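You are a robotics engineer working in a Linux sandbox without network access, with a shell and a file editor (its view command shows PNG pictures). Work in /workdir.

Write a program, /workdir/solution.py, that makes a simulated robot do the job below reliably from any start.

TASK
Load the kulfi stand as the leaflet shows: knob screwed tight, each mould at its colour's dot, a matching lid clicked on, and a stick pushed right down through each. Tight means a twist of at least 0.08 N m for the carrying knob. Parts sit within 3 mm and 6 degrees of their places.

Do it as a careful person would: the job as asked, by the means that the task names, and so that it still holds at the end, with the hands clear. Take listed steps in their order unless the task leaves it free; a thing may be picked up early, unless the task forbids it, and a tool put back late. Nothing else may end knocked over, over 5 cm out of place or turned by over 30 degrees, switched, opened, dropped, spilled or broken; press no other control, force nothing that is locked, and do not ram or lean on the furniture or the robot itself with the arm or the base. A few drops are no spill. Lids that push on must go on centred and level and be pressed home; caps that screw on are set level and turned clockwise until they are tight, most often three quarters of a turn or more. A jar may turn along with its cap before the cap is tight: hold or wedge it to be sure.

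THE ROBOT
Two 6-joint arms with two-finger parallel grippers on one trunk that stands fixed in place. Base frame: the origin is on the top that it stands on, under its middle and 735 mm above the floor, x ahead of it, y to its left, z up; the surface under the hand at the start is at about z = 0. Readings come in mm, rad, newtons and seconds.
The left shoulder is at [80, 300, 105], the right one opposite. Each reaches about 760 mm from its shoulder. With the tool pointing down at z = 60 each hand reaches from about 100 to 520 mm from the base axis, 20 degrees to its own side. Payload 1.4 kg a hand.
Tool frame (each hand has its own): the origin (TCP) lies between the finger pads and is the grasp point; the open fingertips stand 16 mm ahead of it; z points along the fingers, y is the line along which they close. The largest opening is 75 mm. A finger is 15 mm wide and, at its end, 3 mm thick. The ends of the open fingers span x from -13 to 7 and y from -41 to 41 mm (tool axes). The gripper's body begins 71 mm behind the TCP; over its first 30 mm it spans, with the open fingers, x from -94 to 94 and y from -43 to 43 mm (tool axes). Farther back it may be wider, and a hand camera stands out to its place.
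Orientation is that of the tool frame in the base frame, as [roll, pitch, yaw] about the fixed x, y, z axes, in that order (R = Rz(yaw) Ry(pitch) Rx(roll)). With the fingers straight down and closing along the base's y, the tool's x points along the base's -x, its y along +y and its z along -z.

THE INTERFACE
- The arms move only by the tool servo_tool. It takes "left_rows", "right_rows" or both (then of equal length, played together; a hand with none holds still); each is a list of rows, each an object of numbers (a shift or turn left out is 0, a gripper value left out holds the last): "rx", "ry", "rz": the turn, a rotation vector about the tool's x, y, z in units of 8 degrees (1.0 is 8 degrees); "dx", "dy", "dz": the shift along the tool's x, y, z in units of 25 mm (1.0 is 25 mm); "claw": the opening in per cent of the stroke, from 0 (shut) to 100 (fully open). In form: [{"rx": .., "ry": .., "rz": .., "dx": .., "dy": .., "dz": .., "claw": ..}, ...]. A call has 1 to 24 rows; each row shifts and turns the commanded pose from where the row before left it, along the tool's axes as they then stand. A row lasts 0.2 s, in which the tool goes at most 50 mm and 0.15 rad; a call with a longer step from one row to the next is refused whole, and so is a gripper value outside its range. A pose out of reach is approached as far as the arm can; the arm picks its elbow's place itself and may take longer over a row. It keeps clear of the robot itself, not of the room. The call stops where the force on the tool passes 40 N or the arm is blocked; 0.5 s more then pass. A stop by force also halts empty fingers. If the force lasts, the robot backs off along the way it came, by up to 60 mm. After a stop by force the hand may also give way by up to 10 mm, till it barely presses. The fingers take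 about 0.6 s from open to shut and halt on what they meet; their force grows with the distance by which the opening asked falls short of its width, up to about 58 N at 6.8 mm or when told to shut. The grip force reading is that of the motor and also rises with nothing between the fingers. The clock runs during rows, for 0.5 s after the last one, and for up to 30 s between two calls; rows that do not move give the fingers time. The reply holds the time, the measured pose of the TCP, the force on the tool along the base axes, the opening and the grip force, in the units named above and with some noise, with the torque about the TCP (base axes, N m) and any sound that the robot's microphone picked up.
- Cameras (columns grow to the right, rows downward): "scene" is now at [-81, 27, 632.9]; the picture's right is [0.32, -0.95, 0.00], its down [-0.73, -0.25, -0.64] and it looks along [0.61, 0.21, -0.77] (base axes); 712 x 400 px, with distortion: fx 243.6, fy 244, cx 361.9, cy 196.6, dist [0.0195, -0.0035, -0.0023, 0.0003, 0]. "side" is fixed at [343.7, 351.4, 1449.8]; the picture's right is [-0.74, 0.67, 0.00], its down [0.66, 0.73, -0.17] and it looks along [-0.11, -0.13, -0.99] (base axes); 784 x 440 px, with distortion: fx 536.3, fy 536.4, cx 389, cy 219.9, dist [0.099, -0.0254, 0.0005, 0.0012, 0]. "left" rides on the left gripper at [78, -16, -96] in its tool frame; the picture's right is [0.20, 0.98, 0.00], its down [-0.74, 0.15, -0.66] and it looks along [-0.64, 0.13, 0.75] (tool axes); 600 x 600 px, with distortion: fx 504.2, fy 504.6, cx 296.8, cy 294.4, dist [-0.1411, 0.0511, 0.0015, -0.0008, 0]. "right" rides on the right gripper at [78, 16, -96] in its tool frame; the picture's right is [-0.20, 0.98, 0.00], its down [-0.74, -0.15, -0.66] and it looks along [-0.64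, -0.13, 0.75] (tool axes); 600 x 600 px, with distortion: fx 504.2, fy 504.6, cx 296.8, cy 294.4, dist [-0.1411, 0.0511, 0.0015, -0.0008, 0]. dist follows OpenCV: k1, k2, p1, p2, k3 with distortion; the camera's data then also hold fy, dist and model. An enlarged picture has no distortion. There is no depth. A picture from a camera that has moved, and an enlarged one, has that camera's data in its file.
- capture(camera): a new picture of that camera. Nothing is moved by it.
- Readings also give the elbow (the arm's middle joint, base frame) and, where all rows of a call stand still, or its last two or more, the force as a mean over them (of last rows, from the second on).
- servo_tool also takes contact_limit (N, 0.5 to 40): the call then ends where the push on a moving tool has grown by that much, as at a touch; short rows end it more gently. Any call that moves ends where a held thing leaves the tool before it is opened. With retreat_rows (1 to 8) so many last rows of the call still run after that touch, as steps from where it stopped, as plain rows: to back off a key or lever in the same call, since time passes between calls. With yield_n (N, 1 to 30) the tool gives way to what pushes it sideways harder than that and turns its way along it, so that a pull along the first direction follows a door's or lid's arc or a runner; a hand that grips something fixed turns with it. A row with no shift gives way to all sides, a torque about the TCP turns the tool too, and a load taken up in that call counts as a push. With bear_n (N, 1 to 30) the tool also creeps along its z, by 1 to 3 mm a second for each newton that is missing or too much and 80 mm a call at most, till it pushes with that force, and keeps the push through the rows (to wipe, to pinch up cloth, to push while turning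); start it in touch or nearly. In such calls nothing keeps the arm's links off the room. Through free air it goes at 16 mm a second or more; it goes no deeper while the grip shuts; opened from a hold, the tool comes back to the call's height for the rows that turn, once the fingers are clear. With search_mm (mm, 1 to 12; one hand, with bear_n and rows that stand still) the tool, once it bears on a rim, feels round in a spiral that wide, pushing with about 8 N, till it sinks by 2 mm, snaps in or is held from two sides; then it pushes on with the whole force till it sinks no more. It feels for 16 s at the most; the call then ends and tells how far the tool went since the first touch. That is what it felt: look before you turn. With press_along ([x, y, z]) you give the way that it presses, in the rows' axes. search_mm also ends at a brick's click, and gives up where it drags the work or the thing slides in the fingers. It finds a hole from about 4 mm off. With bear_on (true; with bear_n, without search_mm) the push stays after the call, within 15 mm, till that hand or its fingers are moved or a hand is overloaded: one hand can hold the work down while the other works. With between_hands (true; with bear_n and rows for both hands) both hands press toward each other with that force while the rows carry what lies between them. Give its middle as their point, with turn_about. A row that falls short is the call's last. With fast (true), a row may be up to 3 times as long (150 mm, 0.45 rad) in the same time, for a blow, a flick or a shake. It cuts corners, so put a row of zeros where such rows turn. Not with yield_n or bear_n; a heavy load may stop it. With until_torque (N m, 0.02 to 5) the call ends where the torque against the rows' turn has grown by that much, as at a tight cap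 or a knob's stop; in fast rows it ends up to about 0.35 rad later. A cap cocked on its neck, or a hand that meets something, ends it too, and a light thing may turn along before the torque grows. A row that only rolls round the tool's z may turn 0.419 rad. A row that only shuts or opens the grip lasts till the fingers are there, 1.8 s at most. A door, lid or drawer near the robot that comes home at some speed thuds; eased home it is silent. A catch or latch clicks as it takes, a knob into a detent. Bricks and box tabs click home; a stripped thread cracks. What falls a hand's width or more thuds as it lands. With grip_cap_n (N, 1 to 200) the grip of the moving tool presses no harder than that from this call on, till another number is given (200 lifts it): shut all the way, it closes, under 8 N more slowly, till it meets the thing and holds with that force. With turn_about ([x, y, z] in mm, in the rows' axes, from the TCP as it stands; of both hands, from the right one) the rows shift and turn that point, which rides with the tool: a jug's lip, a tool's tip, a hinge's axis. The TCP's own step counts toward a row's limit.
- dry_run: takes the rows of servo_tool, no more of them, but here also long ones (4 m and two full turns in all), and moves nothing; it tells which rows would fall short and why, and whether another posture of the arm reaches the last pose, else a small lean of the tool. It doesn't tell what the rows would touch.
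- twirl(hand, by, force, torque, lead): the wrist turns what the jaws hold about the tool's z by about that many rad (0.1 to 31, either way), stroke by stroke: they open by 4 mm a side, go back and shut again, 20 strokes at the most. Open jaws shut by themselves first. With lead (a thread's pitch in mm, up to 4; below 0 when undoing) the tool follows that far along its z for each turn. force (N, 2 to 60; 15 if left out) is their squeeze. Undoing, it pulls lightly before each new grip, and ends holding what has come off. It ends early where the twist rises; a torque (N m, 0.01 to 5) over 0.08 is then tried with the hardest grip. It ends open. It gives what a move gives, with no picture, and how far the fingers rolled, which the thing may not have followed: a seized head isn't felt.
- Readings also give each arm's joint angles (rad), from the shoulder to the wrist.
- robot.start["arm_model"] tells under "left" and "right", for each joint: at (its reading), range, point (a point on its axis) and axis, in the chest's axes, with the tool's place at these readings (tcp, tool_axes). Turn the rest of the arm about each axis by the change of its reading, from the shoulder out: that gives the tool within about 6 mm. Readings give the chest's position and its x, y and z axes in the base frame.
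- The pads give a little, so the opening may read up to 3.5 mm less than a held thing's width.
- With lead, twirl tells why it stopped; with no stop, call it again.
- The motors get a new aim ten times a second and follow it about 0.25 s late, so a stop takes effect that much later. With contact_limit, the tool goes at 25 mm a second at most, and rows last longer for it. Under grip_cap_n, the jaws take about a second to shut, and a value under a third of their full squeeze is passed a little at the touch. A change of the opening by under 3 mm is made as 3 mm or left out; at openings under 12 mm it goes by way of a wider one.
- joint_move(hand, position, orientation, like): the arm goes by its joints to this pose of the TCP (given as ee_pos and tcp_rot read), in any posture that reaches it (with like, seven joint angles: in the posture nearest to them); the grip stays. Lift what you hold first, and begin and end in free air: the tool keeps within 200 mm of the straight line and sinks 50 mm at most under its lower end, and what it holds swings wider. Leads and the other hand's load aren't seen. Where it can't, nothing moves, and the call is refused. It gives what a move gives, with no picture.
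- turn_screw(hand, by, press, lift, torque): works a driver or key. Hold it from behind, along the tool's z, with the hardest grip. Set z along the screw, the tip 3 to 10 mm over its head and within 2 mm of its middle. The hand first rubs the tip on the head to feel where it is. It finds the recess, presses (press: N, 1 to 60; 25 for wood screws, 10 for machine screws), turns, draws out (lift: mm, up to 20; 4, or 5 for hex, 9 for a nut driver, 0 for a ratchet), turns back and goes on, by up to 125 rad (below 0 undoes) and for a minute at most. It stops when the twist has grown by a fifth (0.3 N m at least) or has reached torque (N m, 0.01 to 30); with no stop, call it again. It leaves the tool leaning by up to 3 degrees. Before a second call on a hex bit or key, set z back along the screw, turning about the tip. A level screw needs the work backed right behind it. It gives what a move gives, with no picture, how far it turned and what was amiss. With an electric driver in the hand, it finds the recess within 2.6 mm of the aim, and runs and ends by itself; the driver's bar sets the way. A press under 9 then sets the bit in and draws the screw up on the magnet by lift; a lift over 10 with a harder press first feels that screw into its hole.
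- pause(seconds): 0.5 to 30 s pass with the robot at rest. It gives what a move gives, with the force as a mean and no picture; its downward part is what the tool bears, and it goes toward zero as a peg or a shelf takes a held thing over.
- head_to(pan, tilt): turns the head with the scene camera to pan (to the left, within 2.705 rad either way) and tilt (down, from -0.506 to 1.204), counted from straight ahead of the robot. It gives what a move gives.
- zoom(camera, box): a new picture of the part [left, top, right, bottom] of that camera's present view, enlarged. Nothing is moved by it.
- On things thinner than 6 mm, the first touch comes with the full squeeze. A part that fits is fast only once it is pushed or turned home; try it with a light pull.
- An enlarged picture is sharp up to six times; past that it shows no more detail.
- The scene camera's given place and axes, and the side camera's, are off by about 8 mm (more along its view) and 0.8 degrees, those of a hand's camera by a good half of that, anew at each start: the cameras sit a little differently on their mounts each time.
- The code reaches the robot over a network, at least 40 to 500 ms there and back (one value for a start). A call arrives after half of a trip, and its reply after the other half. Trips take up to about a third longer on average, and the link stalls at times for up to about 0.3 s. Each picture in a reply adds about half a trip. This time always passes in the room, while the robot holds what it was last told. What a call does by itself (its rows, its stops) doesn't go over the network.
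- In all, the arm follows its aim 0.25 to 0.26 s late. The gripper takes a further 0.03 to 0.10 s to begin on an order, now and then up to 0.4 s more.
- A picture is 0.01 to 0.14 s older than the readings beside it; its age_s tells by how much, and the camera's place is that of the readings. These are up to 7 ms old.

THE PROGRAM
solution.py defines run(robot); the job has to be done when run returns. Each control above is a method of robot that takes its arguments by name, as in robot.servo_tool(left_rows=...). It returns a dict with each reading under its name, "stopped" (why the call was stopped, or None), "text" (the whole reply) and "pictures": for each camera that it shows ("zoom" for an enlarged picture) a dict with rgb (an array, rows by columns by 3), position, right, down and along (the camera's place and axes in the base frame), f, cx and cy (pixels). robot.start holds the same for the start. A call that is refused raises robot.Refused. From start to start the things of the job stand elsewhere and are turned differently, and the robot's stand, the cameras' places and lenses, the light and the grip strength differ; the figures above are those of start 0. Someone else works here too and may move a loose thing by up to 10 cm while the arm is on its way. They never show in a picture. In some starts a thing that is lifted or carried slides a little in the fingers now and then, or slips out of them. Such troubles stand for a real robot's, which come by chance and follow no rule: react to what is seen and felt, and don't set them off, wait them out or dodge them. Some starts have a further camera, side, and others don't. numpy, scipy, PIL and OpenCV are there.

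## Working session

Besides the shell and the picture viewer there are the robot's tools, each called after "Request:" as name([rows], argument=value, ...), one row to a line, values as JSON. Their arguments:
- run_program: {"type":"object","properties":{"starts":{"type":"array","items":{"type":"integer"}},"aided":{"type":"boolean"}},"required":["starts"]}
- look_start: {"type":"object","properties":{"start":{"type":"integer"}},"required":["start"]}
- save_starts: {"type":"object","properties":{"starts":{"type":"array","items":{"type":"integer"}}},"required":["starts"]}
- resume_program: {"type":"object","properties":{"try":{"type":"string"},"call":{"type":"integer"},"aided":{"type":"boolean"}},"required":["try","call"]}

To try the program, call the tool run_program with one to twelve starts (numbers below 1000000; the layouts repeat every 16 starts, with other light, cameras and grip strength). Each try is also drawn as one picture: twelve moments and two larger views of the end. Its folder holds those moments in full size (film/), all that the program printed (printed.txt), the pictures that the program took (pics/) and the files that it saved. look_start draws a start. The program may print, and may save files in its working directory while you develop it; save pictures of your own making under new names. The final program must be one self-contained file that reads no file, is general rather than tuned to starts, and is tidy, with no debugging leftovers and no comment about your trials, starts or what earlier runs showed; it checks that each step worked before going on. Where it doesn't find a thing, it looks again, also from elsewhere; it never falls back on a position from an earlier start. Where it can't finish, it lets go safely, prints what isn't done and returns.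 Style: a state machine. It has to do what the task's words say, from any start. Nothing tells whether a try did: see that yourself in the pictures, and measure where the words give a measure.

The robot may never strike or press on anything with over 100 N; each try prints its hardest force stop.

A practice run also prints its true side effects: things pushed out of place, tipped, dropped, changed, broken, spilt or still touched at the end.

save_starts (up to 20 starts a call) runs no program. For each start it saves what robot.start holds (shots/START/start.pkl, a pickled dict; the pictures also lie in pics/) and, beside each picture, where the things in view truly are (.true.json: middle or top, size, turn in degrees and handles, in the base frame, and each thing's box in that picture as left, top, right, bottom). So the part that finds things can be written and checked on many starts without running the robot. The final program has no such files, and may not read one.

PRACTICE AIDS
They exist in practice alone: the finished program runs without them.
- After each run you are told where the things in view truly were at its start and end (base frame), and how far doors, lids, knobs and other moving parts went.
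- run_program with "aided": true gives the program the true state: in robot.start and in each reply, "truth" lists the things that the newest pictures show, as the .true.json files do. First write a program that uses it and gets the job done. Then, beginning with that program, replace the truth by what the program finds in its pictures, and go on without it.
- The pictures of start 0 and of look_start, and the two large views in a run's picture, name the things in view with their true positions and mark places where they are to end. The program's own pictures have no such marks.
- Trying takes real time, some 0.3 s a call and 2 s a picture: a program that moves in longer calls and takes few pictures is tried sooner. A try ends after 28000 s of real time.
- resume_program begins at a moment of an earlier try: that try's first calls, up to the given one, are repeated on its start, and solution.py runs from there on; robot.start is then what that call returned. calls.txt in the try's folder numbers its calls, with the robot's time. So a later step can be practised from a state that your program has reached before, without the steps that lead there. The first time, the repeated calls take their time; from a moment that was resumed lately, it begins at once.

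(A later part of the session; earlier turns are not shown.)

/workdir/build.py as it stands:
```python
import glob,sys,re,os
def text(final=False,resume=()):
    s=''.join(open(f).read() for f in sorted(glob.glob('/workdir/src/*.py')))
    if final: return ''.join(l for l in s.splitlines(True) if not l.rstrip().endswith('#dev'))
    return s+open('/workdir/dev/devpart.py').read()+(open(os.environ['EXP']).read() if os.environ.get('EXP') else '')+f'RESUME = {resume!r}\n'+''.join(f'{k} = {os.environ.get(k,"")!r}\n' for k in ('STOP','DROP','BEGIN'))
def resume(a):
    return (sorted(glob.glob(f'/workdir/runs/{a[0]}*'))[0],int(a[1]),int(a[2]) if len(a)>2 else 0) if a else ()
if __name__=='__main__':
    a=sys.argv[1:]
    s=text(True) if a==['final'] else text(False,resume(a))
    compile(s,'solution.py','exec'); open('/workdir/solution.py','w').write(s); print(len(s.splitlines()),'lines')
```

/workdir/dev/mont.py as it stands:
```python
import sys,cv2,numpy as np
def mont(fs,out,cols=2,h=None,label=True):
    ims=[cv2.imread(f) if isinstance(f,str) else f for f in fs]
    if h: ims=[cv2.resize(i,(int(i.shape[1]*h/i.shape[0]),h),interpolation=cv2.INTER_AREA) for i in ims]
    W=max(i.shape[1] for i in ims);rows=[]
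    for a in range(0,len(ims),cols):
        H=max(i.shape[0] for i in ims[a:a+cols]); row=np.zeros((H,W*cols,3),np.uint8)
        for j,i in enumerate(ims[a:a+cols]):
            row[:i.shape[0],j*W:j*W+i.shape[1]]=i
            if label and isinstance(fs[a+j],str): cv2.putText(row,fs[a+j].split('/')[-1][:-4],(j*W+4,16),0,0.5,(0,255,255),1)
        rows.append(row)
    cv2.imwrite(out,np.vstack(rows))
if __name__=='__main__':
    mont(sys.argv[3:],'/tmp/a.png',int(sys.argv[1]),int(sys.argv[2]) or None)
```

```bash
cd /workdir && cat src/h_hand.py
```

```text
# ---------------------------------------------------------------- taking and setting down

@dataclass
class Grip:
    """How a part is taken: the point of its axis at height comes to the point pad of the tool."""

    height: float
    pad: tuple
    width: float
    play: float         # how much wider the fingers are opened
    force: float
    hover: float        # how far above it the hand first looks
    lift: float
    tilt: float = 0.0   # degrees between the fingers and the part's axis
    cost: float = 0.0

    @property
    def hold(self):
        axes = tool_frame(0, self.tilt * DEG).T
        return Pose(self.pad - axes[:, 2] * self.height, axes)


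AWKWARD = 200           # the least cost of a grip that serves to pick a part up, but not to fit it
STEEPEST = 62           # the greatest tilt of a grip with which a part can be stood up


def grips(usual, tilts, waists, depths):
    """The usual grip at its tilts, and then grips for a fallen part at each (height, width) of waists."""
    found = [replace(usual, tilt=tilt, cost=8 * rank) for rank, tilt in enumerate(tilts)]
    for (rank, (height, width)), depth, play, side, tilt in product(
            enumerate(waists), depths, (usual.play, 8), (1, -1),
            (8, 25, 40, 45, 52, 60, 75, 90, 105, 120, 135, 150, 170)):
        regrips = (tilt > STEEPEST) + (tilt > 140)
        cost = (AWKWARD + 25 * rank + 8 * (depth - depths[0]) + 6 * min(usual.play - play, 10)
                + (300 * regrips or max(tilt - 40, 0)))
        found.append(replace(usual, height=height, width=width, pad=(0, 0, depth), play=play, tilt=side * tilt, cost=cost))
    return sorted(found, key=lambda grip: grip.cost)


GRIPS = {
    KNOB: grips(Grip(19.5, (0, 0, 0), 28.7, 17, 30, 45, 30), (0,), [(25, 28.7), (8, 16)], (4, 11)),
    MOULD: grips(Grip(81, (-2, 0, 0), 41.6, 16, 30, 40, 50), (20, 25, 15),
                 [(81, 41.6), (60, 40), (40, 36), (18, 31)], (0, 7)),
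    LID: grips(Grip(7.5, (0.5, 0, 12.5), 49, 14, 40, 40, 35), (12, 18, 6, 24, 0), [(7, 49)], (7, 12.5)),
    STICK: grips(Grip(96, (-2, 0, 0), 7, 33, 50, 36, 45), (20, 23, 17),
                 [(90, 7), (106, 7), (74, 7), (58, 7)], (6, 13, 15))}
SPINS = turn(np.outer(np.arange(0, 360, 7.5) * DEG, UP))


def tool_for(hold, pose):
    """The TCP and tool axes that bring a part with this hold to this pose."""
    frame = pose.frame @ hold.frame.T
    return pose.origin - frame @ hold.origin, frame


def over(tcp, frame, rise):
    """The tool pose from which the fingers come down by rise without moving along their closing line."""
    closing = frame[..., 1]
    return tcp + unit(UP - closing * closing[..., 2:] + 1e-9) * rise, frame


class Hands:
    """Takes parts and sets them down, with a look before and after each step."""

    def __init__(self, room, eyes):
        self.room, self.eyes, self.right = room, eyes, eyes.arms[1]

    def rate(self, arm, part, tcp, frames, rise, opening, ignore, floor):
        """A cost for coming down on each tool pose from rise above it; infinite where it can't be done.

        After setbacks with the part the costs are shaken, so that the next try goes another way.
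        """
        cost = arm.random.uniform(0, 40 * min(part.setbacks, 3), len(tcp))
        postures, slack = arm.postures(*over(tcp, frames, rise * np.array([0, 0.3, 0.65, 1])[:, None, None]))
        slack = slack.min(0)
        free = np.where(slack > -np.inf, 14.0, -np.inf)
        for q in postures:
            able = free > -2
            if able.any():
                free[able] = np.minimum(free[able], arm.clearance(q[able], opening, ignore, False, floor))
        cost += np.interp(free, [-2, 1, 14], [500, 65, 0]) + np.interp(slack, [-0.1, 0, 0.12], [180, 30, 0])
        cost += arm.effort(postures[-1], arm.posture) / 60 + np.abs(postures[0][:, 5]) * 8
        return np.where(free > -2, cost, np.inf)

    def plan_grip(self, arm, part, pose, limit=np.inf):
        """The cost of taking the part from a pose, the best grip, and the part's pose spun to suit it."""
        best, poses = (limit, None, pose), [pose]
        if part.shape is STICK and fallen(pose):
            poses.append(flipped(STICK, pose))
        on_table = pose.world(part.shape.hull)[:, 2].min() < BOARD / 2
        for grip, pose in product(GRIPS[part.shape], poses):
            point, frames = pose.at(grip.height), pose.frame @ SPINS @ grip.hold.frame.T
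            cost = grip.cost + 200 * np.abs(frames[:, 2, 1])
            spins = np.flatnonzero((cost < best[0]) & (frames[:, 2, 2] < -0.5) & (np.abs(frames[:, 2, 1]) < 0.65))
            if not len(spins):
                continue
            frames, opening, floor = frames[spins], grip.width + grip.play, 0.0 if on_table and point[2] < 45 else BOARD
            tcp = point - frames @ grip.pad
            cost = cost[spins] + self.rate(arm, part, tcp, frames, grip.hover, opening, [part], floor)
            if cost.min() < best[0]:
                cost += 3 * (12 - arm.sight(tcp, frames, point, [part])).clip(0, 15)
                if floor == 0:
                    tips = tcp[:, None] + np.array([[0, 1, 0], [0, -1, 0]]) * (opening / 2 + 2) @ frames.transpose(0, 2, 1)
                    cost += 6 * (10 - self.room.elbow_room(tips).min(1).clip(0, 10))
            if cost.min() < best[0]:
                best = cost.min(), grip, Pose(pose.origin, pose.frame @ SPINS[spins[cost.argmin()]])
        return best

    def glance(self, arm, part, radius, spread, view=None):
        """Measure a part afresh with the hand camera; returns whether it was seen."""
        shape = part.shape
        view = view or arm.look(part.pose.world(shape.middle), 2 * max(shape.radius, shape.height / 2.4) + 2 * radius + 25)
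        pose = self.eyes.measure(view, part, radius, spread)
        if pose:
            part.pose = aligned(pose, part.pose.frame)
        return pose is not None

    def sight(self, arm, part, radius, spread):
        if not self.glance(arm, part, radius, spread):
            if part.ring is None:
                part.lose()
            raise Trouble(f"the {part} is not seen where it was")

    def glance_fitted(self, arm, part):
        """Measure a part in the stand against the stand; returns whether it was seen."""
        view = self.eyes.register(arm, part.pose.at(part.shape.height - 12))
        return self.glance(arm, part, 4, (2, 1.5, 1 * DEG) if part.done else (3, 4, 2 * DEG), view)

    def take(self, arm, part, lift=True):
        for _ in range(8):
            cost, grip, expected = self.plan_grip(arm, part, part.pose)
            LOG('plan_grip', str(part), 'cost', cost, grip and (grip.height, grip.pad[2], grip.tilt, grip.play))  #dev
            if grip is None:
                raise Trouble(f"the {arm.hand} hand cannot get at the {part}")
            part.pose = expected
            arm.travel(arm.postures(*over(*tool_for(grip.hold, expected), grip.hover))[0], grip.width + grip.play)
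            self.sight(arm, part, 20, self.eyes.resting(part, 6))
            if gap(part.pose.origin, expected.origin) < 8 and arm.allows(*tool_for(grip.hold, part.pose)):
                break
        arm.settle(*over(*tool_for(grip.hold, part.pose), grip.hover * 0.7), within=2)
        arm.creep(*tool_for(grip.hold, part.pose))
        self.sight(arm, part, 4, self.eyes.resting(part, 2))
        tcp, frame = tool_for(grip.hold, part.pose)
        LOG('take off', (tcp - arm.pose[0]) @ frame)  #dev
        if np.linalg.norm(tcp - arm.pose[0]) > 9:
            raise Trouble(f"the hand was stopped short of the {part}")
        arm.settle(tcp, frame, within=1)
        self.grasp(arm, part, grip)
        if lift:
            part.ring = None
            arm.creep(tcp + (part.pose.axis if lean(part.pose.axis) < 30 * DEG else UP) * grip.lift, frame)
            self.inspect(arm)

    def grasp(self, arm, part, grip):
        tool = Pose(*arm.pose)
        arm.jaws(0, grip_cap_n=grip.force)
        if not 0.8 * grip.width - 2.5 < arm.opening < 2 * part.shape.radius + 3:
            arm.jaws(grip.width + grip.play)
            raise Trouble(f"the fingers did not close on the {part}")
        arm.load, arm.grip = part, grip
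        arm.hold = Pose(tool.local(part.pose.origin), tool.frame.T @ part.pose.frame)
        arm.hold.origin[1] -= arm.hold.at(grip.height)[1]

    def inspect(self, arm, view=None):
        """Measure how the part lies in the fingers; it may have slid down or swung in them."""
        part, tool = arm.load, Pose(*arm.pose)
        shape, expected, best = part.shape, part.pose, None
        view = view or arm.look(expected.world(shape.middle), 2 * max(shape.radius, shape.height / 2.4) + 40)
        spread = (1.0, 2.5, 1.5 * DEG) if shape is STICK else (3, 3, 4 * DEG)
        for swung in (0, -10, 10, -20, 20, -32, 32, -45, 45):
            if best is None or best.support < 0.6:
                pivot, rotation = expected.at(arm.grip.height), turn(tool.frame[:, 1] * swung * DEG)
                part.pose = Pose(pivot + rotation @ (expected.origin - pivot), rotation @ expected.frame)
                pose = self.eyes.measure(view, part, 3, spread, np.arange(-12, 28, 2))
                best = pose if pose and (best is None or pose.support > best.support + 0.05) else best
        part.pose = aligned(best, expected.frame) if best else expected
        if best is None:
            raise Trouble(f"the {part} is not seen in the fingers")
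        arm.hold = Pose(tool.local(part.pose.origin), tool.frame.T @ part.pose.frame)
        LOG('hold', arm.hold.at(arm.grip.height), arm.hold.axis / DEG)  #dev

    def plan_bring(self, arm, target, hover, ignore):
        """The cost of bringing the held part down on a pose, and the posture at hover above it."""
        frames = target.frame @ SPINS @ arm.hold.frame.T
        tcp = target.origin - frames @ arm.hold.origin
        cost = self.rate(arm, arm.load, tcp, frames, hover, arm.grip.width + 12, ignore, 0.0)
        for rise in (hover, 0):
            point = target.at(max(rise * 0.7, arm.load.shape.height - 12))
            cost += 2.5 * (18 - arm.sight(tcp + UP * rise, frames, point, [STAND, *ignore])).clip(0, 25)
        cost += 400 * np.abs(frames[:, 2, 1])
        return cost.min(), arm.postures(tcp[cost.argmin()] + UP * hover, frames[cost.argmin()])[0]

    def aim(self, arm, target):
        """The tool pose that brings the held part to the target without spinning it."""
        return tool_for(arm.hold, aligned(target, arm.load.pose.frame))

    def enter(self, arm, ring, mouth, supports):
        """Centre the held part by sight at mouth above its seat and dip it in, until it is seen to be inside."""
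        part, room, dips = arm.load, self.room, 0
        arm.settle(*self.aim(arm, room.seat(part.shape, ring).raised(mouth + 3)), within=2.5)
        for attempt in range(16):
            view = self.eyes.register(arm, part.pose.at(min(part.shape.height / 2, 25)))
            self.inspect(arm, view)
            if part.shape is STICK:
                self.glance(arm, supports[-1], 4, (2, 1.5, 1 * DEG), view)
            seat = room.seat(part.shape, ring)
            aside, above = gap(seat.origin, part.pose.origin), seat.local(part.pose.origin)[2]
            LOG('centre', dips, seat.local(part.pose.origin), lean(part.pose.axis) / DEG)  #dev
            if dips and above < mouth - 3.5 and aside < 4.5:
                part.ring = ring
                return
            if dips:
                arm.ease_off(-UP)
            if dips == 1 and aside < 2 or dips == 0 and aside < 0.7 + 0.1 * attempt:
                arm.creep(*self.aim(arm, seat.raised(mouth - 8)))
                dips += 1
            elif dips:
                arm.slide(arm.pose[0] + UP * (mouth + 5 - above), arm.pose[1])
                dips = 0
            else:
                arm.nudge(*self.aim(arm, seat.raised(mouth + 3)))
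        raise Trouble(f"the {part} did not go in")

    def twist(self, arm, arc, weight):
        """Turn the held knob clockwise as far as the wrist goes; returns whether it resisted twice running.

        The hand aims weight mm too low, which holds the stand down.
        """
        stuck = False
        if weight:
            arm.slide(arm.pose[0] - UP * weight, arm.pose[1])
        while (angle := min(arm.reading[5] + 100 * DEG, 170 * DEG)) > 12 * DEG:
            tcp, frame = arm.pose
            stopped = arm.slide(tcp - UP * (angle / (2 * np.pi) + 0.3), turn(-UP * angle) @ frame,
                                arc=arc, until_torque=0.2)
            LOG('stroke', angle_between(frame, arm.pose[1]) / DEG, angle / DEG)  #dev
            if not stopped:
                break
            if stuck and angle_between(frame, arm.pose[1]) < 10 * DEG:
                return True
            stuck, arc = True, 0.05
        if weight:
            arm.ease_off(-UP)
        return False

    def wind_back(self, arm):
        """Let go of the knob, turn the hand back and take hold again."""
        knob, grip, arm.load = arm.load, arm.grip, None
        arm.jaws(grip.width + grip.play)
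        tcp, frame = arm.pose
        arm.slide(tcp, turn(UP * min(85 * DEG - arm.reading[5], 170 * DEG)) @ frame, arc=0.14)
        if not self.glance_fitted(arm, knob):
            raise Trouble("the knob is not seen on the stud")
        arm.settle(knob.pose.at(grip.height), swing(arm.pose[1][:, 2], -self.room.stand.axis) @ arm.pose[1])
        self.grasp(arm, knob, grip)

    def get_clear(self, arm):
        """Raise the hand over everything; it keeps hold of a part that is not in its place yet."""
        arm.check_load(wait=True)
        if arm.load and arm.load.ring is not None:
            arm.ease_off(-UP)
            self.let_go(arm, 5)
        tcp, frame = arm.pose
        heights = np.arange(tcp[2] + 5, 190, 5)[:, None]
        heights = heights[arm.postures(tcp * [1, 1, 0] + UP * heights, frame)[1] > -np.inf]
        if len(heights):
            arm.creep(tcp * [1, 1, 0] + UP * heights.max(), frame)

    def let_go(self, arm, rise):
        """Open the fingers and draw the hand up off the part."""
        arm.load = None
        arm.jaws(arm.opening + 13)
        tcp, frame = arm.pose
        arm.creep(tcp + UP * rise, frame)

    def lower(self, arm, target):
        """Bring the held part down until it rests, and let go of it."""
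        if arm.creep(*self.aim(arm, target)) > 4:
            arm.ease_off(-UP)
        self.let_go(arm, arm.grip.hover)

    def plan_rest(self, arm, place):
        """How best to put the held part on the table: upright if the hold allows, else for a better grip."""
        part, shape = arm.load, arm.load.shape
        for tilt in {KNOB: (0, 72, 180), MOULD: (0, 83.5), LID: (0, 25, 88, 180), STICK: (90,)}[shape]:
            best = 1500, None, None
            for azimuth in np.arange(0, 360, 30 if tilt % 180 else 360) * DEG:
                frame = turn(heading(azimuth) * tilt * DEG)
                way = Pose(place - frame @ shape.middle, frame)
                way = way.raised(-way.world(np.vstack([shape.hull, shape.points]))[:, 2].min())
                cost, posture = self.plan_bring(arm, way, 20, [])
                if tilt > 45 and cost < best[0]:
                    cost += min(self.plan_grip(taker, part, way, best[0] - cost)[0] for taker in {arm, self.right})
                best = min(best, (cost, way, posture), key=lambda plan: plan[0])
            if best[1]:
                LOG('plan_rest', tilt, best[0])  #dev
                return best[1:]
        return None, None

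    def set_down(self, arm, place):
        part = arm.load
        target, posture = self.plan_rest(arm, place)
        if target is None:
            self.abandon(arm, place)
            raise Trouble(f"the {part} could not be set down properly")
        arm.travel(posture)
        self.inspect(arm)
        arm.settle(*self.aim(arm, target.raised(6)), within=1.5)
        self.lower(arm, target.raised(-0.5))
        if lean(target.axis) < 45 * DEG:
            part.pose = aligned(upright(part.pose.origin * [1, 1, 0]), part.pose.frame)
        self.sight(arm, part, 8, (6, 3, 3 * DEG))

    def abandon(self, arm, place):
        """Put a part down by feel alone, when it is not known how it lies in the fingers."""
        part = arm.load
        lowest = part.pose.world(part.shape.hull)[:, 2].min()
        tcp, frame = arm.pose
        azimuth = np.arctan2(*(place - arm.chain.base)[1::-1])
        axes = tool_frame(azimuth, max(lean(-frame[:, 2]), 10 * DEG))
        arm.travel(arm.postures(place + UP * (tcp[2] - lowest + 40), axes)[0])
        arm.creep(place + UP * 20, axes, touch=16)
        arm.ease_off(-UP)
        self.let_go(arm, 40)
        part.lose()
```

```bash
cd /workdir && cat src/e_arm.py src/d_room.py
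```

```text
# ---------------------------------------------------------------- cameras and arms

def enlarge(robot, camera, start, direction, half_angle):
    """An enlarged picture about a direction that is given in the camera's axes."""
    picture = start["pictures"][camera]
    size = np.array(picture["rgb"].shape[1::-1], float)
    half = np.clip(half_angle * picture["f"] / size[1], 1 / 12, 0.5) * size
    middle = direction[:2] / max(direction[2], 1e-3) * picture["f"] + [picture["cx"], picture["cy"]]
    middle = np.clip(middle, half, size - half)
    box = [float(value) for value in (*(middle - half), *(middle + half))]
    return robot.zoom(camera=camera, box=box)["pictures"]["zoom"]


class Head:
    """The scene camera. errors holds the turn and the shift by which it is off its stated pose."""

    SPREAD = np.r_[np.full(3, 0.8 * DEG), np.full(3, 8.0)]

    def __init__(self, robot):
        self.robot, self.errors, self.balance = robot, np.zeros(6), np.ones(3)
        self.stated = camera_pose(robot.start["pictures"]["scene"])

    @staticmethod
    def camera(stated, errors):
        return stated[0] + errors[3:], stated[1] @ turn(errors[:3])

    def correct(self, errors):
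        self.errors = errors

    def look(self, point, size):
        eye, frame = self.camera(self.stated, self.errors)
        direction = (point - eye) @ frame
        picture = enlarge(self.robot, "scene", self.robot.start, direction, size / 2 / direction[2])
        self.stated = camera_pose(picture)
        view = View(picture, *self.camera(self.stated, self.errors), self.balance)
        view.source = self, self.stated
        return view


def hand_spheres(opening):
    """Centres and radii of spheres that cover the gripper and its camera, in the tool frame."""
    spheres = []
    for z in (14.5, 10, 4, -3, -11, -20, -29, -39, -50, -62):
        back, front, thick = (np.interp(z, FINGER_Z, edge) for edge in (FINGER_BACK, FINGER_FRONT, FINGER_THICK))
        r = min(thick / 2, 9)
        for x in np.linspace(back + r, front - r, 2 + int((front - back) / (6 + 2 * r))):
            for y in {r, thick - r}:
                spheres += [(x, side * (opening / 2 + y), z, r) for side in (-1, 1)]
    spheres += [(x, y, -82, 13) for x in np.linspace(-84, 0, 6) for y in np.linspace(-35, 35, 5)]
    spheres += [(-46, 0, z, 34) for z in (-115, -140)] + [(-82, 0, -103, 16)]
    spheres += [(x, 0, -123 + 0.16 * x, 14) for x in (0, 20, 40, 60)]
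    spheres = np.array(spheres)
    return spheres[:, :3], spheres[:, 3]


class Arm:
    """An arm with its hand camera.

    errors holds the six joints' offsets from their readings, the turn and the shift of the
    camera on its mount, and the shift of the arm's foot. Postures and poses here are the
    true ones, with these applied.
    """

    SPREAD = np.r_[np.array([0.7, 0.7, 1, 2.5, 2, 2, 0.4, 0.4, 0.4]) * DEG, 3, 3, 5, 11, 1.5, 1.5]
    STROKE = 75.0

    def __init__(self, robot, hand, room):
        self.robot, self.hand, self.room = robot, hand, room
        model, chest = robot.start["arm_model"][hand], np.array(robot.start["chest position"])
        self.stated, self.chain = Chain(model, chest), Chain(model, chest)
        eye, frame = camera_pose(robot.start["pictures"][hand])
        tool = Pose(model["tcp"] + chest, Rotation.from_matrix(np.array(model["tool_axes"]).T).as_matrix())
        self.mount = Pose(tool.local(eye), tool.frame.T @ frame)
        self.errors, self.balance = np.zeros(15), np.ones(3)
        self.other = self.load = self.grip = self.hold = None
        self.barred = []        # postures where the robot would not go on, to spare itself
        self.random = np.random.default_rng(0)
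        self.read(robot.start)

    # What it is and sees

    def read(self, reply):
        self.reply, self.opening = reply, reply[f"{self.hand}_opening"]
        self.reading = self.chain.angles(reply[f"{self.hand}_joint angles"])
        frame = Rotation.from_euler("xyz", reply[f"{self.hand}_tcp_rot"]).as_matrix()
        finer = self.stated.inverse(np.array(reply[f"{self.hand}_ee_pos"]), frame)
        if np.abs(finer - self.reading).max() < 0.02:
            self.reading = finer
        if self.load:
            self.load.pose = carried(self.hold, *self.pose)

    @property
    def posture(self):
        return self.reading + self.errors[:6]

    @property
    def pose(self):
        return self.chain.forward(self.posture)

    def lens(self, errors):
        return Pose(self.mount.origin + errors[9:12], self.mount.frame @ turn(errors[6:9]))

    def camera(self, reading, errors):
        pose = carried(self.lens(errors), *self.stated.forward(reading + errors[:6]))
        return pose.origin + errors[12:], pose.frame

    def correct(self, errors):
        self.errors, self.chain.base = errors, self.stated.base + errors[12:]

    def look(self, point, size):
        """A picture from the hand that spans size mm about the point."""
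        eye, frame = self.camera(self.reading, self.errors)
        direction = (point - eye) @ frame
        picture = enlarge(self.robot, self.hand, self.robot.start, direction, size / 2 / max(direction[2], 1))
        eye, frame = camera_pose(picture)
        axes = frame @ self.mount.frame.T
        self.reading = self.stated.inverse(eye - axes @ self.mount.origin, axes)
        tool, lens, opening = Pose(*self.pose), self.lens(self.errors).origin, self.opening
        view = View(picture, *self.camera(self.reading, self.errors), self.balance,
                    hides=lambda points: behind_fingers(tool.local(points), lens, opening))
        view.source = self, self.reading
        return view

    # Where it can go

    def postures(self, tcp, frame):
        """The postures for these poses, and how far each is from a joint's limit.

        Where the wrist cannot bend quite far enough, the tool leans outward a little, and
        the slack is negative by that lean. It is -inf for poses out of reach.
        """
        q, ease = self.chain.inverse(tcp, frame), 0.0
        outward = np.cross(heading(np.nan_to_num(q[..., 0])), UP)
        for _ in range(2):
            ease = np.clip(ease + np.nan_to_num(q[..., 3] - self.errors[3] - self.chain.high[3] + 0.015), 0, 6 * DEG)
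            q = self.chain.inverse(tcp, turn(outward * ease[..., None]) @ frame)
        slack = self.chain.slack(q - self.errors[:6])
        return np.nan_to_num(q), np.where(slack < -0.005, -np.inf, np.where(ease > 0, -ease, slack))

    def bones(self, q):
        """Centres of spheres of 42 mm that cover the wrist and the forearm."""
        joints = self.chain.joints(q)
        forearm = [joints[..., 1:2, :] * share + joints[..., 2:3, :] * (1 - share) for share in (0.25, 0.5)]
        return np.concatenate([joints[..., 2:, :]] + forearm, -2)

    def clearance(self, q, opening, ignore=(), with_load=True, floor=BOARD):
        """The least gap between this arm with its load and anything else, for each posture.

        floor is the height of the surface under the fingertips.
        """
        centres, radii = hand_spheres(opening)
        centres, radii = np.vstack([centres, self.mount.origin + [7, 0, -9]]), np.r_[radii, 22]
        if self.load:
            ignore = (*ignore, self.load)
            if with_load:
                hull = self.hold.world(self.load.shape.hull)
                centres, radii = np.vstack([centres, hull]), np.r_[radii, np.ones(len(hull))]
        tcp, frame = self.chain.forward(q)
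        hand = tcp[:, None] + centres @ frame.transpose(0, 2, 1)
        bones = self.bones(q)
        points, sizes = np.concatenate([hand, bones], 1), np.r_[radii, np.full(bones.shape[1], 42)]
        free = np.minimum(self.room.distance(points, ignore, 66.0), self.room.fence(points))
        floors = np.r_[np.where(centres[:, 2] > -35, floor, BOARD), np.full(bones.shape[1], BOARD)]
        free = np.minimum(free, points[..., 2] - floors + 3)
        for centre in (*self.other.bones(self.other.posture), self.other.pose[0] + 50 * UP):
            free = np.minimum(free, np.linalg.norm(points - centre, axis=-1) - 110)
        shoulder, elbow = self.chain.joints(q)[:, :2].transpose(1, 0, 2)
        for centre in (self.chain.base + 40 * UP, shoulder, (2 * shoulder + elbow) / 3, (shoulder + 2 * elbow) / 3):
            own = np.linalg.norm(hand - centre[..., None, :], axis=-1) - np.where(centres[:, 2] > -65, 36, 50)
            free[:, :len(radii)] = np.minimum(free[:, :len(radii)], own)
        return np.min([(free - sizes).min(1)] + [self.effort(q, barred) / 3 - 12 for barred in self.barred], 0)

    def sight(self, tcp, frame, point, ignore=()):
        """How freely the camera sees the point from each pose, in mm."""
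        eyes = tcp + frame @ self.mount.origin
        rays = point + (eyes - point)[:, None] * np.linspace(0.15, 1, 24)[:, None]
        return np.minimum(self.room.distance(rays, (*ignore, self.load)), self.room.fence(rays)).min(1)

    @staticmethod
    def effort(a, b):
        """Roughly how far the hand moves between two postures, in mm."""
        return np.linalg.norm((a - b) * [330, 330, 330, 200, 200, 110], axis=-1)

    def route(self, goal, opening, margin=10.0):
        """Postures that lead to the goal on straight lines in joint space, clear of everything."""
        start = self.posture
        ends = np.array([start, goal])
        room_at_ends = self.clearance(ends, opening)

        def passable(a, b):
            line = np.linspace(a, b, 3 + int(self.effort(a, b) / 9))
            needed = np.minimum(room_at_ends - 0.7 + self.effort(line[:, None], ends) / 15, margin).min(1)
            return all((self.clearance(line[part], opening) > needed[part]).all()
                       for part in (slice(1, None, 4), slice(None)))

        if passable(start, goal):
            return [goal]
        tcp, frame = self.chain.forward(ends)
        share = self.random.choice([0, 0, 0.25, 0.5, 0.75, 1, 1], (500, 1))
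        between, axes = self.chain.forward(start + share * (goal - start))
        scale = self.random.uniform(0, 1, (500, 1))
        places = between + self.random.normal(0, 70, (500, 3)) * scale ** 2 * [1, 1, 0]
        places[:, 2] += self.random.uniform(10, 150, 500)
        outward = np.cross(unit((places - self.chain.base) * [1, 1, 0]), UP)
        vias, slack = self.postures(places, turn(outward * scale * 25 * DEG) @ axes)
        vias = vias[slack > 0.03]
        vias = vias[self.clearance(vias, opening) > margin]
        vias = vias[np.argsort(self.effort(start, vias) + self.effort(vias, goal))][:140]
        near_start, near_goal = [], []
        for via in vias:
            leaves, arrives = passable(start, via), passable(via, goal)
            if leaves and arrives:
                return [via, goal]
            pairs = [(via, b) for b in near_goal] * leaves + [(a, via) for a in near_start] * arrives
            for a, b in sorted(pairs, key=lambda pair: -min(self.chain.forward(np.array(pair))[0][:, 2]))[:3]:
                if passable(a, b):
                    return [a, b, goal]
            near_start += [via] * leaves
            near_goal += [via] * arrives
        if margin > 5:
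            return self.route(goal, opening, 4.0)
        raise Trouble(f"the {self.hand} arm finds no free way")

    # How it moves

    def rows(self, postures, step, arc=0.12):
        """Rows of at most step mm and arc rad that lead through the postures, gently at both ends."""
        corners = np.vstack([self.posture, postures]) - self.errors[:6]
        line = np.vstack([np.linspace(a, b, 30) for a, b in zip(corners, corners[1:])])
        tcp, frame = self.chain.forward(line)
        lengths = np.maximum(np.linalg.norm(np.diff(tcp, axis=0), axis=1) / step,
                             angle_between(frame[1:], frame[:-1]) / arc)
        along = np.r_[0, np.cumsum(lengths + 1e-9)]
        count = int(np.ceil(along[-1]))
        marks = np.r_[0, np.arange(count) + 0.5, count] if count > 1 else np.array([0, 1])
        line = np.column_stack([np.interp(marks * along[-1] / count, along, joint) for joint in line.T])
        tcp, frame = self.chain.forward(line)
        shifts = np.einsum("ni,nij->nj", np.diff(tcp, axis=0), frame[:-1]) / 25
        turns = Rotation.from_matrix(frame[:-1].transpose(0, 2, 1) @ frame[1:]).as_rotvec() / (8 * DEG)
        return [dict(zip(("dx", "dy", "dz", "rx", "ry", "rz"), map(float, row)))
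                for row in np.hstack([shifts, turns])]

    def allows(self, tcp, frame):
        """Ask the robot whether it would go to a pose near by, or would stop short of itself."""
        goal = self.postures(tcp, frame)[0]
        if "would meet the robot" in self.robot.dry_run(**{f"{self.hand}_rows": self.rows([goal], 40, 0.5)})["text"]:
            self.barred.append(goal)
            return False
        return True

    def servo(self, rows, **options):
        """Play the rows; returns why they were stopped, or None."""
        for first in range(0, len(rows), 24):
            self.read(self.robot.servo_tool(**{f"{self.hand}_rows": rows[first:first + 24]}, **options))
            stopped = self.reply["stopped"]
            self.check_load(wait="left the tool" in (stopped or ""))
            if "would meet the robot" in self.reply["text"]:
                self.barred.append(self.posture)
                raise Trouble(f"the {self.hand} arm comes too near the robot itself")
            if stopped:
                return stopped
        return None

    def check_load(self, wait):
        """Notice that the fingers have shut on nothing."""
        if self.load and wait:
            self.read(self.robot.pause(seconds=1.5))
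        if self.load and self.opening < 0.6 * self.load.shape.radius:
            part, self.load = self.load, None
            part.lose()
            raise Trouble(f"the {part} slipped out of the fingers")

    def travel(self, goal, opening=None):
        """Go to a posture round all obstacles; an empty hand takes the opening on its way."""
        for via in self.route(goal, max(self.opening, opening or 0)):
            rows = self.rows([via], 22 if self.load else 32)
            if opening:
                rows[0]["claw"] = 100 * opening / self.STROKE
            if self.servo(rows):
                raise Trouble(f"the {self.hand} arm was stopped on its way")

    def slide(self, tcp, frame, step=15.0, arc=0.12, **options):
        """Go straight to a pose; returns why the move was stopped, or None."""
        here, axes = self.pose
        rotation = Rotation.from_matrix(frame @ axes.T).as_rotvec()
        shares = np.linspace(0, 1, 7 + int(np.linalg.norm(rotation) / 0.1))[1:, None]
        line, slack = self.postures(here + shares * (tcp - here), turn(shares * rotation) @ axes)
        if slack.min() == -np.inf:
            raise Trouble(f"the {self.hand} arm cannot reach")
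        return self.servo(self.rows(line, step, arc), **options)

    def creep(self, tcp, frame, touch=22):
        """Go slowly to a pose unless something is in the way; returns how far it fell short.

        Friction in the joints can pass for a touch, so a stop counts only when it recurs.
        """
        for attempt in range(4):
            before = self.pose[0]
            stopped = self.slide(tcp, frame, 5.0, contact_limit=touch)
            if not stopped or (attempt and np.linalg.norm(self.pose[0] - before) < 1.5):
                break
        return float(np.linalg.norm(tcp - self.pose[0]))

    def settle(self, tcp, frame, within=0.7):
        """Go to a pose near by, and correct what the soft joints leave of the way."""
        tip = self.hold.origin if self.load else np.array([0, 0, 12.0])
        goal, slack = self.postures(tcp, frame)
        if slack > -np.inf:
            eased = self.chain.forward(goal)[1]
            tcp, frame = tcp + (frame - eased) @ tip, eased
        misses = []
        for _ in range(7):
            here, axes = self.pose
            off = tcp + frame @ tip - here - axes @ tip
            misses.append(np.linalg.norm(off))
            if len(misses) > 2 and misses[-1] > max(4, 0.7 * misses[-3]):
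                self.ease_off(unit(off))
                raise Trouble(f"something is in the way of the {self.hand} hand")
            LOG('settle', off, angle_between(frame, axes) / DEG)  #dev
            if np.hypot(off[0], off[1]) < within and abs(off[2]) < 2 * within and angle_between(frame, axes) < 1.2 * DEG:
                return
            self.nudge(tcp, frame)

    def nudge(self, tcp, frame):
        """One step toward a pose near by; a short step is taken only in part, since it tends to overshoot."""
        here, axes = self.pose
        share = 1.0 if np.linalg.norm(tcp - here) > 3 else 0.8
        rotation = Rotation.from_matrix(frame @ axes.T).as_rotvec()
        if self.slide(here + share * (tcp - here), turn(share * rotation) @ axes, 8.0):
            raise Trouble(f"the {self.hand} arm was stopped")

    def push(self, direction, force, **options):
        """Press in a direction with this force and ease off again; returns whether something snapped."""
        way = [float(value) for value in direction @ self.pose[1]]
        self.servo([{"dz": 0.0}] * 8, bear_n=force, press_along=way, **options)
        heard = self.reply["text"].partition("heard:")[2]
        self.ease_off(direction)
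        return "snap" in heard or "click" in heard

    def ease_off(self, direction):
        """End the push of the soft joints: a stop at a touch brings their aim back to where the tool is."""
        step = dict(zip(("dx", "dy", "dz"), map(float, direction @ self.pose[1] * 1.5 / 25)))
        self.servo([step] * 4, contact_limit=0.5)

    def jaws(self, opening, **options):
        self.servo([{"claw": 100 * min(opening / self.STROKE, 1)}], **options)


# ---------------------------------------------------------------- the room

@dataclass(eq=False)
class Part:
    shape: Turned
    colour: str
    pose: Pose
    ring: int = None        # the ring that it stands in or over
    done: bool = False      # fitted and checked
    lost: bool = False      # not where it was last seen
    home: bool = False      # felt or heard to go home
    setbacks: int = 0       # how often a step with it has failed

    def lose(self):
        self.ring, self.done, self.lost, self.home = None, False, True, False

    def __str__(self):
        return f"{self.colour} {self.shape.name}" if self.colour in FLAVOURS else self.shape.name


@dataclass(eq=False)
class Box:
    low: np.ndarray
    high: np.ndarray


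class Room:
    """What is known of the table: the stand, the parts, and what else the hands must keep off."""

    CELL = 2.0
    CORNER = np.array([0.0, -560.0])

    def __init__(self):
        self.stand = None
        self.parts = []
        self.holders = []       # the mould rack and the stick block
        self.leaflet = np.inf, 0.0      # x of its foot, y of its near end
        self.basket = np.inf    # y of its near rim
        self.bare = np.zeros((280, 610), bool)

    def all(self, shape):
        return [part for part in self.parts if part.shape is shape]

    def in_ring(self, shape, ring):
        return next((part for part in self.all(shape) if part.ring == ring), None)

    def seat(self, shape, ring):
        """Where a part of this shape belongs."""
        if shape is KNOB:
            return Pose(self.stand.at(KNOB_SEAT - DECK), self.stand.frame)
        if shape is MOULD:
            return Pose(self.stand.world(STAND.rings[ring] + UP * (MOULD_SEAT - DECK)), self.stand.frame)
        if shape is LID:
            top, depth = self.in_ring(MOULD, ring).pose.at(MOULD.height), MOULD.height - LID_SEAT
        else:
            top, depth = self.in_ring(LID, ring).pose.at(LID.height), LID_SEAT + LID.height - STICK_SEAT
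        return Pose(top - self.stand.axis * depth, self.stand.frame)

    def offset(self, part):
        """How far the top of a fitted part is aside of its place and above it, and how far it leans."""
        seat = self.seat(part.shape, part.ring)
        x, y, z = seat.local(part.pose.at(part.shape.height))
        return np.hypot(x, y), z - part.shape.height, lean(part.pose.axis @ seat.frame)

    def sits(self, part, leeway=0.0):
        """Whether a fitted part is down in its place, as far as a picture can tell; its seat centres it."""
        aside, above, leaning = self.offset(part)
        return aside < 4.5 + leeway and -4 - leeway < above < 2.6 + leeway and leaning < (5 + leeway) * DEG

    def shift_stand(self, move):
        """Move the stand, with what is fitted in it, by a rigid motion."""
        self.stand = carried(self.stand, move.origin, move.frame)
        for part in self.parts:
            if part.done:
                part.pose = carried(part.pose, move.origin, move.frame)

    def cells(self):
        x, y = np.indices(self.bare.shape) * self.CELL + self.CORNER[:, None, None]
        return np.dstack([x, y, 0 * x])

    def note_table(self, view):
        """Mark where the view shows the bare table top."""
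        blue = view.paint("table", self.cells()) > 0.6
        self.bare |= cv2.erode(blue.astype(np.uint8), np.ones((3, 3), np.uint8)) > 0

    def elbow_room(self, points):
        """How far the bare table top reaches round each point; parts that rest on it don't count."""
        bare, cells = self.bare.copy(), self.cells()
        for part in self.parts:
            if part.pose.world(part.shape.hull)[:, 2].min() < BOARD / 2 and not part.lost:
                bare |= np.linalg.norm(cells - part.pose.world(part.shape.middle), axis=-1) < 34
        reach = cv2.distanceTransform(bare.astype(np.uint8), cv2.DIST_L2, 5) * self.CELL
        return sample(reach, (points[..., 1::-1] - self.CORNER[::-1]) / self.CELL)

    def note_fixtures(self):
        """Place the holders round their parts, the leaflet behind them and the basket beside them."""
        self.holders = []
        for shape, rim in ((MOULD, [33, 33, 0]), (STICK, [23, 24, 0])):
            feet = [p.pose.origin * [1, 1, 0] for p in self.all(shape) if lean(p.pose.axis) < 10 * DEG]
            feet = [foot for foot in feet if gap(foot, np.median(feet, 0)) < 130]
            if feet:
                self.holders.append(Box(np.min(feet, 0) - rim, np.max(feet, 0) + rim + UP * HOLDER))
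                if shape is MOULD and len(feet) > 3:
                    self.basket = np.max(feet, 0)[1] + 70
        places = np.array([p.pose.origin for p in self.all(MOULD) + self.all(LID)] + [np.zeros(3)])
        self.leaflet = max(places[:, 0].max() + 35, self.stand.origin[0] + 123), self.stand.origin[1] + 285

    def distance(self, points, ignore=(), beyond=40.0):
        """How far the points are from the nearest thing on the table; at most beyond."""
        flat = points.reshape(-1, 3)
        nearest = np.full(len(flat), beyond)
        low = np.flatnonzero(flat[:, 2] < KNOB_SEAT + 45 + beyond)
        x, y, z = flat[low].T
        things = [(part.shape, part.pose) for part in self.parts if part not in ignore and not part.lost]
        for shape, pose in things + [(STAND, self.stand)] * (self.stand is not None and STAND not in ignore):
            ends, reach = np.array([pose.origin, pose.at(shape.height)]), shape.radius + beyond
            (x0, y0, _), (x1, y1, z1) = ends.min(0) - reach, ends.max(0) + reach
            near = low[(x > x0) & (x < x1) & (y > y0) & (y < y1) & (z < z1)]
            nearest[near] = np.minimum(nearest[near], shape.distance(*pose.local(flat[near]).T))
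        for box in self.holders:
            if box not in ignore:
                nearest[low] = np.minimum(nearest[low], np.maximum(box.low - flat[low], flat[low] - box.high).max(1))
        return nearest.reshape(points.shape[:-1])

    def fence(self, points):
        """How far the points are from the leaflet, the basket, the trunk and the table's far side."""
        x, y, z = np.moveaxis(points, -1, 0)
        foot, end = self.leaflet
        leaflet = np.maximum(np.maximum((foot + 0.27 * z - x) * 0.96, end - y), z - 300)
        return np.min([leaflet, np.maximum(self.basket - y, z - 100), np.hypot(x, y) - 55, foot + 170 - x], 0)

    def cover(self, *ignore, below=-np.inf):
        """A test for points that are too low, or that things other than the ignored ones hide."""
        def hidden(points, eye):
            rays = points[:, None] + unit(eye - points)[:, None] * np.arange(1.0, 170, 4.5)[:, None]
            return (self.distance(rays, ignore, 0.0) < -0.7).any(1) | (points[:, 2] < below)
        return hidden
```

```bash
cd /workdir && cat dev/x0.py dev/w0.py dev/y4.py; cat dev/sum.sh; grep -n "register" runs/026_start33/log.txt | tail -30 | cut -c1-200
```

```text
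exec(open('/workdir/dev/w0.py').read())
def drilljob(run):
    n=[l.split('|')[0] for l in open(folder(run)+'/log.txt') if 'DRILL snap' in l][0]; return at(run,int(n))
def mkview(job,d):
    v=View(dict(rgb=cv2.imdecode(d['rgb'],1),f=d['f'],cx=d['c'][0],cy=d['c'][1]),d['eye'],d['frame'],np.ones(3))
    if d['hand']:
        arm=getattr(job,d['hand']); tool=Pose(*arm.chain.forward(d['state']+arm.errors[:6])); lens=arm.lens(arm.errors).origin
        v.hides=lambda p:behind_fingers(tool.local(p),lens,d['opening'])
    return v
def drill(run): return [(int(f[-6:-4]),pickle.load(open(f,'rb'))) for f in sorted(glob.glob(folder(run)+'/drill/*.pkl'))]
def tile(ims,cols,h,name='/tmp/a.png'):
    ims=[cv2.resize(i,(h*i.shape[1]//i.shape[0],h),interpolation=cv2.INTER_AREA) for i in ims]; w=max(i.shape[1] for i in ims)
    ims=[np.pad(i,((0,0),(0,w-i.shape[1]),(0,0))) for i in ims]; ims+=[ims[0]*0]*(-len(ims)%cols)
    cv2.imwrite(name,np.vstack([np.hstack(ims[i:i+cols]) for i in range(0,len(ims),cols)]))
# at(run, call): Job restored from a snapshot, with the current src; recview(job, run, call): a recorded view
import sys,os; sys.path[:0]=['/workdir','/workdir/dev']
import build; exec(compile(build.text(),'sol','exec'))
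from mont import mont
os.makedirs('/tmp/w',exist_ok=True); os.chdir('/tmp/w')
def LOG(*a): pass
def folder(run): return sorted(glob.glob(f'/workdir/runs/{run}*'))[0]
def at(run,call):
    D=LOAD(folder(run),call)
    class R: Refused=RuntimeError
    rb=R(); rb.start=D['start']; job=Job(rb); RESTORE(job,D); return job
_old={}
def recview(job,run,call):
    name,kw,r=_old.setdefault(run,None) and _old[run][call] or _old.__setitem__(run,RECORDS(folder(run))) or _old[run][call]
    p=dict(r['pictures']['zoom']); p['rgb']=cv2.imread(p['file'])[...,::-1].copy(); job.robot.zoom=lambda **k:dict(pictures=dict(zoom=p))
    cam={'scene':job.eyes.head,'left':job.left,'right':job.right}[kw['camera']]
    if kw['camera']!='scene': cam.opening=r.get(cam.hand+'_opening') or next(_old[run][n][2][cam.hand+'_opening'] for n in range(call,0,-1) if cam.hand+'_opening' in _old[run][n][2])
    return cam.look(np.array([200.,0,0]),100)
def overlay(view,items,hidden=None,text=None):
    im=view.rgb[...,::-1].copy()
    for shape,pose in items:
        for u in view.project(visible_outline(view,shape,pose,hidden)[0]): cv2.circle(im,(int(u[0]*16),int(u[1]*16)),16,(0,0,255) if shape.name not in('mould','lid') else (255,0,0),-1,cv2.LINE_AA,4)
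    if text: cv2.putText(im,text,(4,20),0,0.7,(0,255,255),2)
    return im
# overlay of the register's lines, coloured by whether an edge bears them out
exec(open('/workdir/dev/x0.py').read())
def snap_before(run,n): return max(int(os.path.basename(f)[:-4]) for f in glob.glob(folder(run)+'/snaps/*.pkl') if int(os.path.basename(f)[:-4])<n)
ims=[]
for run,n in [a.split(':') for a in sys.argv[1:]]:
    n=int(n); job=at(run,snap_before(run,n)); room=job.room
    v=recview(job,run,n); job.right.look=lambda *a:v
    try: job.eyes.register(job.right,room.stand.origin)
    except Trouble as t: print(t)
    im=v.rgb[...,::-1].copy(); out=[]
    for name,sh,po,ig in [('stand',STAND,room.stand,STAND)]+[(str(p),p.shape,p.pose,p) for p in room.parts if p.done]:
        P,T=visible_outline(v,sh,po,room.cover(ig))
        if not len(P): continue
        off,w=v.nearest_edges(v.project(P),v.normals(P,T),np.full(len(P),1.2)); ok=w*(np.abs(off)<1)
        out.append(f'{name} {len(P)} {ok.mean():.2f}')
        for u,o in zip(v.project(P),ok): cv2.circle(im,(int(u[0]*16),int(u[1]*16)),20,(255,0,0) if o>0.5 else (0,0,255),-1,cv2.LINE_AA,4)
    print(run,n,'; '.join(out)); ims.append(im)
tile(ims,2,760)
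#!/bin/bash
# sum.sh RUN [pattern]: key lines of a run's log
for d in /workdir/runs/$1*; do echo "== $d"; grep -E "${2:-TROUBLE|seated|knob \(|push|Trace|Error|END|STATE (search|finish)|click|thud|crack}" $d/log.txt | grep -v truth | cut -c1-${3:-200}; done
2739:1061|1690 see register yaw 0.49 sup 0.43 [-1.18 -2.48 -0.52] lean 0.03 d [-0.24 -0.58 -0.65]
2771:1076|1707 see register yaw 0.45 sup 0.42 [ 2.67 -1.99 -2.62] lean 0.01 d [ 3.52  0.7  -2.56]
2806:1092|1726 see register yaw -0.43 sup 0.31 [-2.72  0.41  0.62] lean 0.0 d [-4.28 -1.72  0.6 ]
2818:1098|1737 see register yaw -0.23 sup 0.43 [-2.18  0.07  2.53] lean 0.04 d [-2.7  -1.15  2.33]
2821:1100|1739 see register yaw -0.28 sup 0.47 [0.44 0.5  0.06] lean 0.0 d [-0.24 -0.87  0.06]
2824:1102|1741 see register yaw 0.32 sup 0.4 [-1.65 -1.52 -0.21] lean 0.02 d [-0.83  0.03 -0.31]
2853:1105|1744 see register yaw 0.15 sup 0.35 [-0.85 -0.76 -0.82] lean 0.01 d [-0.3  -0.05 -0.88]
2859:1107|1747 see register yaw 0.18 sup 0.38 [-0.84 -0.71  0.19] lean 0.01 d [-0.17  0.18  0.17]
2866:1109|1749 see register yaw 0.06 sup 0.38 [-0.14  0.01  0.12] lean 0.01 d [0.09 0.27 0.03]
2887:1115|1759 see register yaw 0.93 sup 0.38 [-2.54 -3.04  0.33] lean 0.02 d [0.81 1.56 0.38]
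2919:1131|1780 see register yaw -0.37 sup 0.39 [2.73 1.48 0.69] lean 0.01 d [1.63 0.05 0.68]
2931:1135|1784 see register yaw -0.01 sup 0.45 [ 0.19  0.18 -0.19] lean 0.01 d [ 0.17  0.15 -0.18]
2938:1137|1785 see register yaw -0.06 sup 0.45 [ 0.59 -0.21 -0.06] lean 0.01 d [ 0.43 -0.42 -0.07]
2946:1139|1787 see register yaw 0.20 sup 0.45 [-1.34 -0.13  0.08] lean 0.01 d [-0.74  0.65  0.06]
2953:1141|1788 see register yaw 0.01 sup 0.45 [-0.11 -0.22 -0.  ] lean 0.01 d [-0.05 -0.14 -0.  ]
2960:1143|1790 see register yaw -0.15 sup 0.45 [ 0.78  0.29 -0.01] lean 0.01 d [ 0.34 -0.31 -0.04]
2967:1145|1792 see register yaw 0.08 sup 0.45 [-0.26 -0.16 -0.08] lean 0.01 d [-0.    0.18 -0.09]
2974:1147|1794 see register yaw -0.14 sup 0.4 [ 0.5   0.37 -0.12] lean 0.01 d [ 0.11 -0.15 -0.14]
2994:1153|1804 see register yaw 0.18 sup 0.4 [-0.82 -0.64 -0.04] lean 0.02 d [-0.23  0.07 -0.12]
3000:1155|1808 see register yaw 0.54 sup 0.34 [-2.75 -2.99  1.73] lean 0.01 d [-1.42 -0.33  1.66]
3007:1159|1815 see register yaw 1.17 sup 0.34 [-4.03 -6.03  1.11] lean 0.03 d [-1.27 -0.29  1.16]
3014:1163|1823 see register yaw 0.59 sup 0.34 [-2.69 -3.44  1.89] lean 0.02 d [-1.25 -0.55  1.82]
3021:1167|1830 see register yaw 0.59 sup 0.34 [-2.95 -3.17  1.8 ] lean 0.02 d [-1.51 -0.3   1.72]
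3028:1171|1838 see register yaw 1.12 sup 0.35 [-4.17 -5.77  0.92] lean 0.03 d [-1.53 -0.27  0.97]
3035:1175|1845 see register yaw 1.19 sup 0.34 [-4.   -6.28  0.82] lean 0.03 d [-1.19 -0.43  0.88]
3042:1179|1852 see register yaw 1.10 sup 0.34 [-3.96 -5.93  0.98] lean 0.03 d [-1.35 -0.51  1.04]
3049:1183|1860 see register yaw 0.59 sup 0.34 [-2.54 -3.43  1.73] lean 0.02 d [-1.11 -0.57  1.65]
3056:1187|1867 see register yaw 0.62 sup 0.34 [-3.45 -3.31  2.17] lean 0.01 d [-1.95 -0.29  2.12]
3063:1191|1875 see register yaw 0.83 sup 0.34 [-3.47 -4.61  1.73] lean 0.01 d [-1.47 -0.54  1.69]
3070:1195|1882 see register yaw 1.14 sup 0.35 [-3.97 -6.03  1.05] lean 0.02 d [-1.28 -0.43  1.11]
```

```bash
cd /workdir && cat build.py; cat dev/devlib.py 2>/dev/null | head -150; ls dev | head -100
```

```text
import glob,sys,re,os
def text(final=False,resume=()):
    s=''.join(open(f).read() for f in sorted(glob.glob('/workdir/src/*.py')))
    if final: return ''.join(l for l in s.splitlines(True) if not l.rstrip().endswith('#dev'))
    return s+open('/workdir/dev/devpart.py').read()+(open(os.environ['EXP']).read() if os.environ.get('EXP') else '')+f'RESUME = {resume!r}\n'+''.join(f'{k} = {os.environ.get(k,"")!r}\n' for k in ('STOP','DROP','BEGIN'))
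def resume(a):
    return (sorted(glob.glob(f'/workdir/runs/{a[0]}*'))[0],int(a[1]),int(a[2]) if len(a)>2 else 0) if a else ()
if __name__=='__main__':
    a=sys.argv[1:]
    s=text(True) if a==['final'] else text(False,resume(a))
    compile(s,'solution.py','exec'); open('/workdir/solution.py','w').write(s); print(len(s.splitlines()),'lines')
at.py
base0.py
c1.py
devpart.py
devpart_old.py
ed.py
exp1.py
g1.pkl
g1.py
g2.pkl
g2.py
g3.py
g4.py
g5.pkl
g5.py
g6.py
g7.py
g8.py
kin0.py
lib.py
mont.py
sum.sh
t1.py
t2.py
t3.pkl
t3.py
t4.py
t5.pkl
t5.py
t6.py
t7.py
t8.py
t9.py
u1.py
u1b.py
u2.py
u3.py
u4.py
u5.py
u6.py
v1.py
v2.py
v3.py
v4.py
v5.py
v6.py
v7.py
views.py
vis0.py
w0.py
w1.py
w2.py
w3.py
w4.py
x0.py
x1.py
x2.py
x3.py
x4.py
y1.py
y2.py
y3.py
y4.py
```

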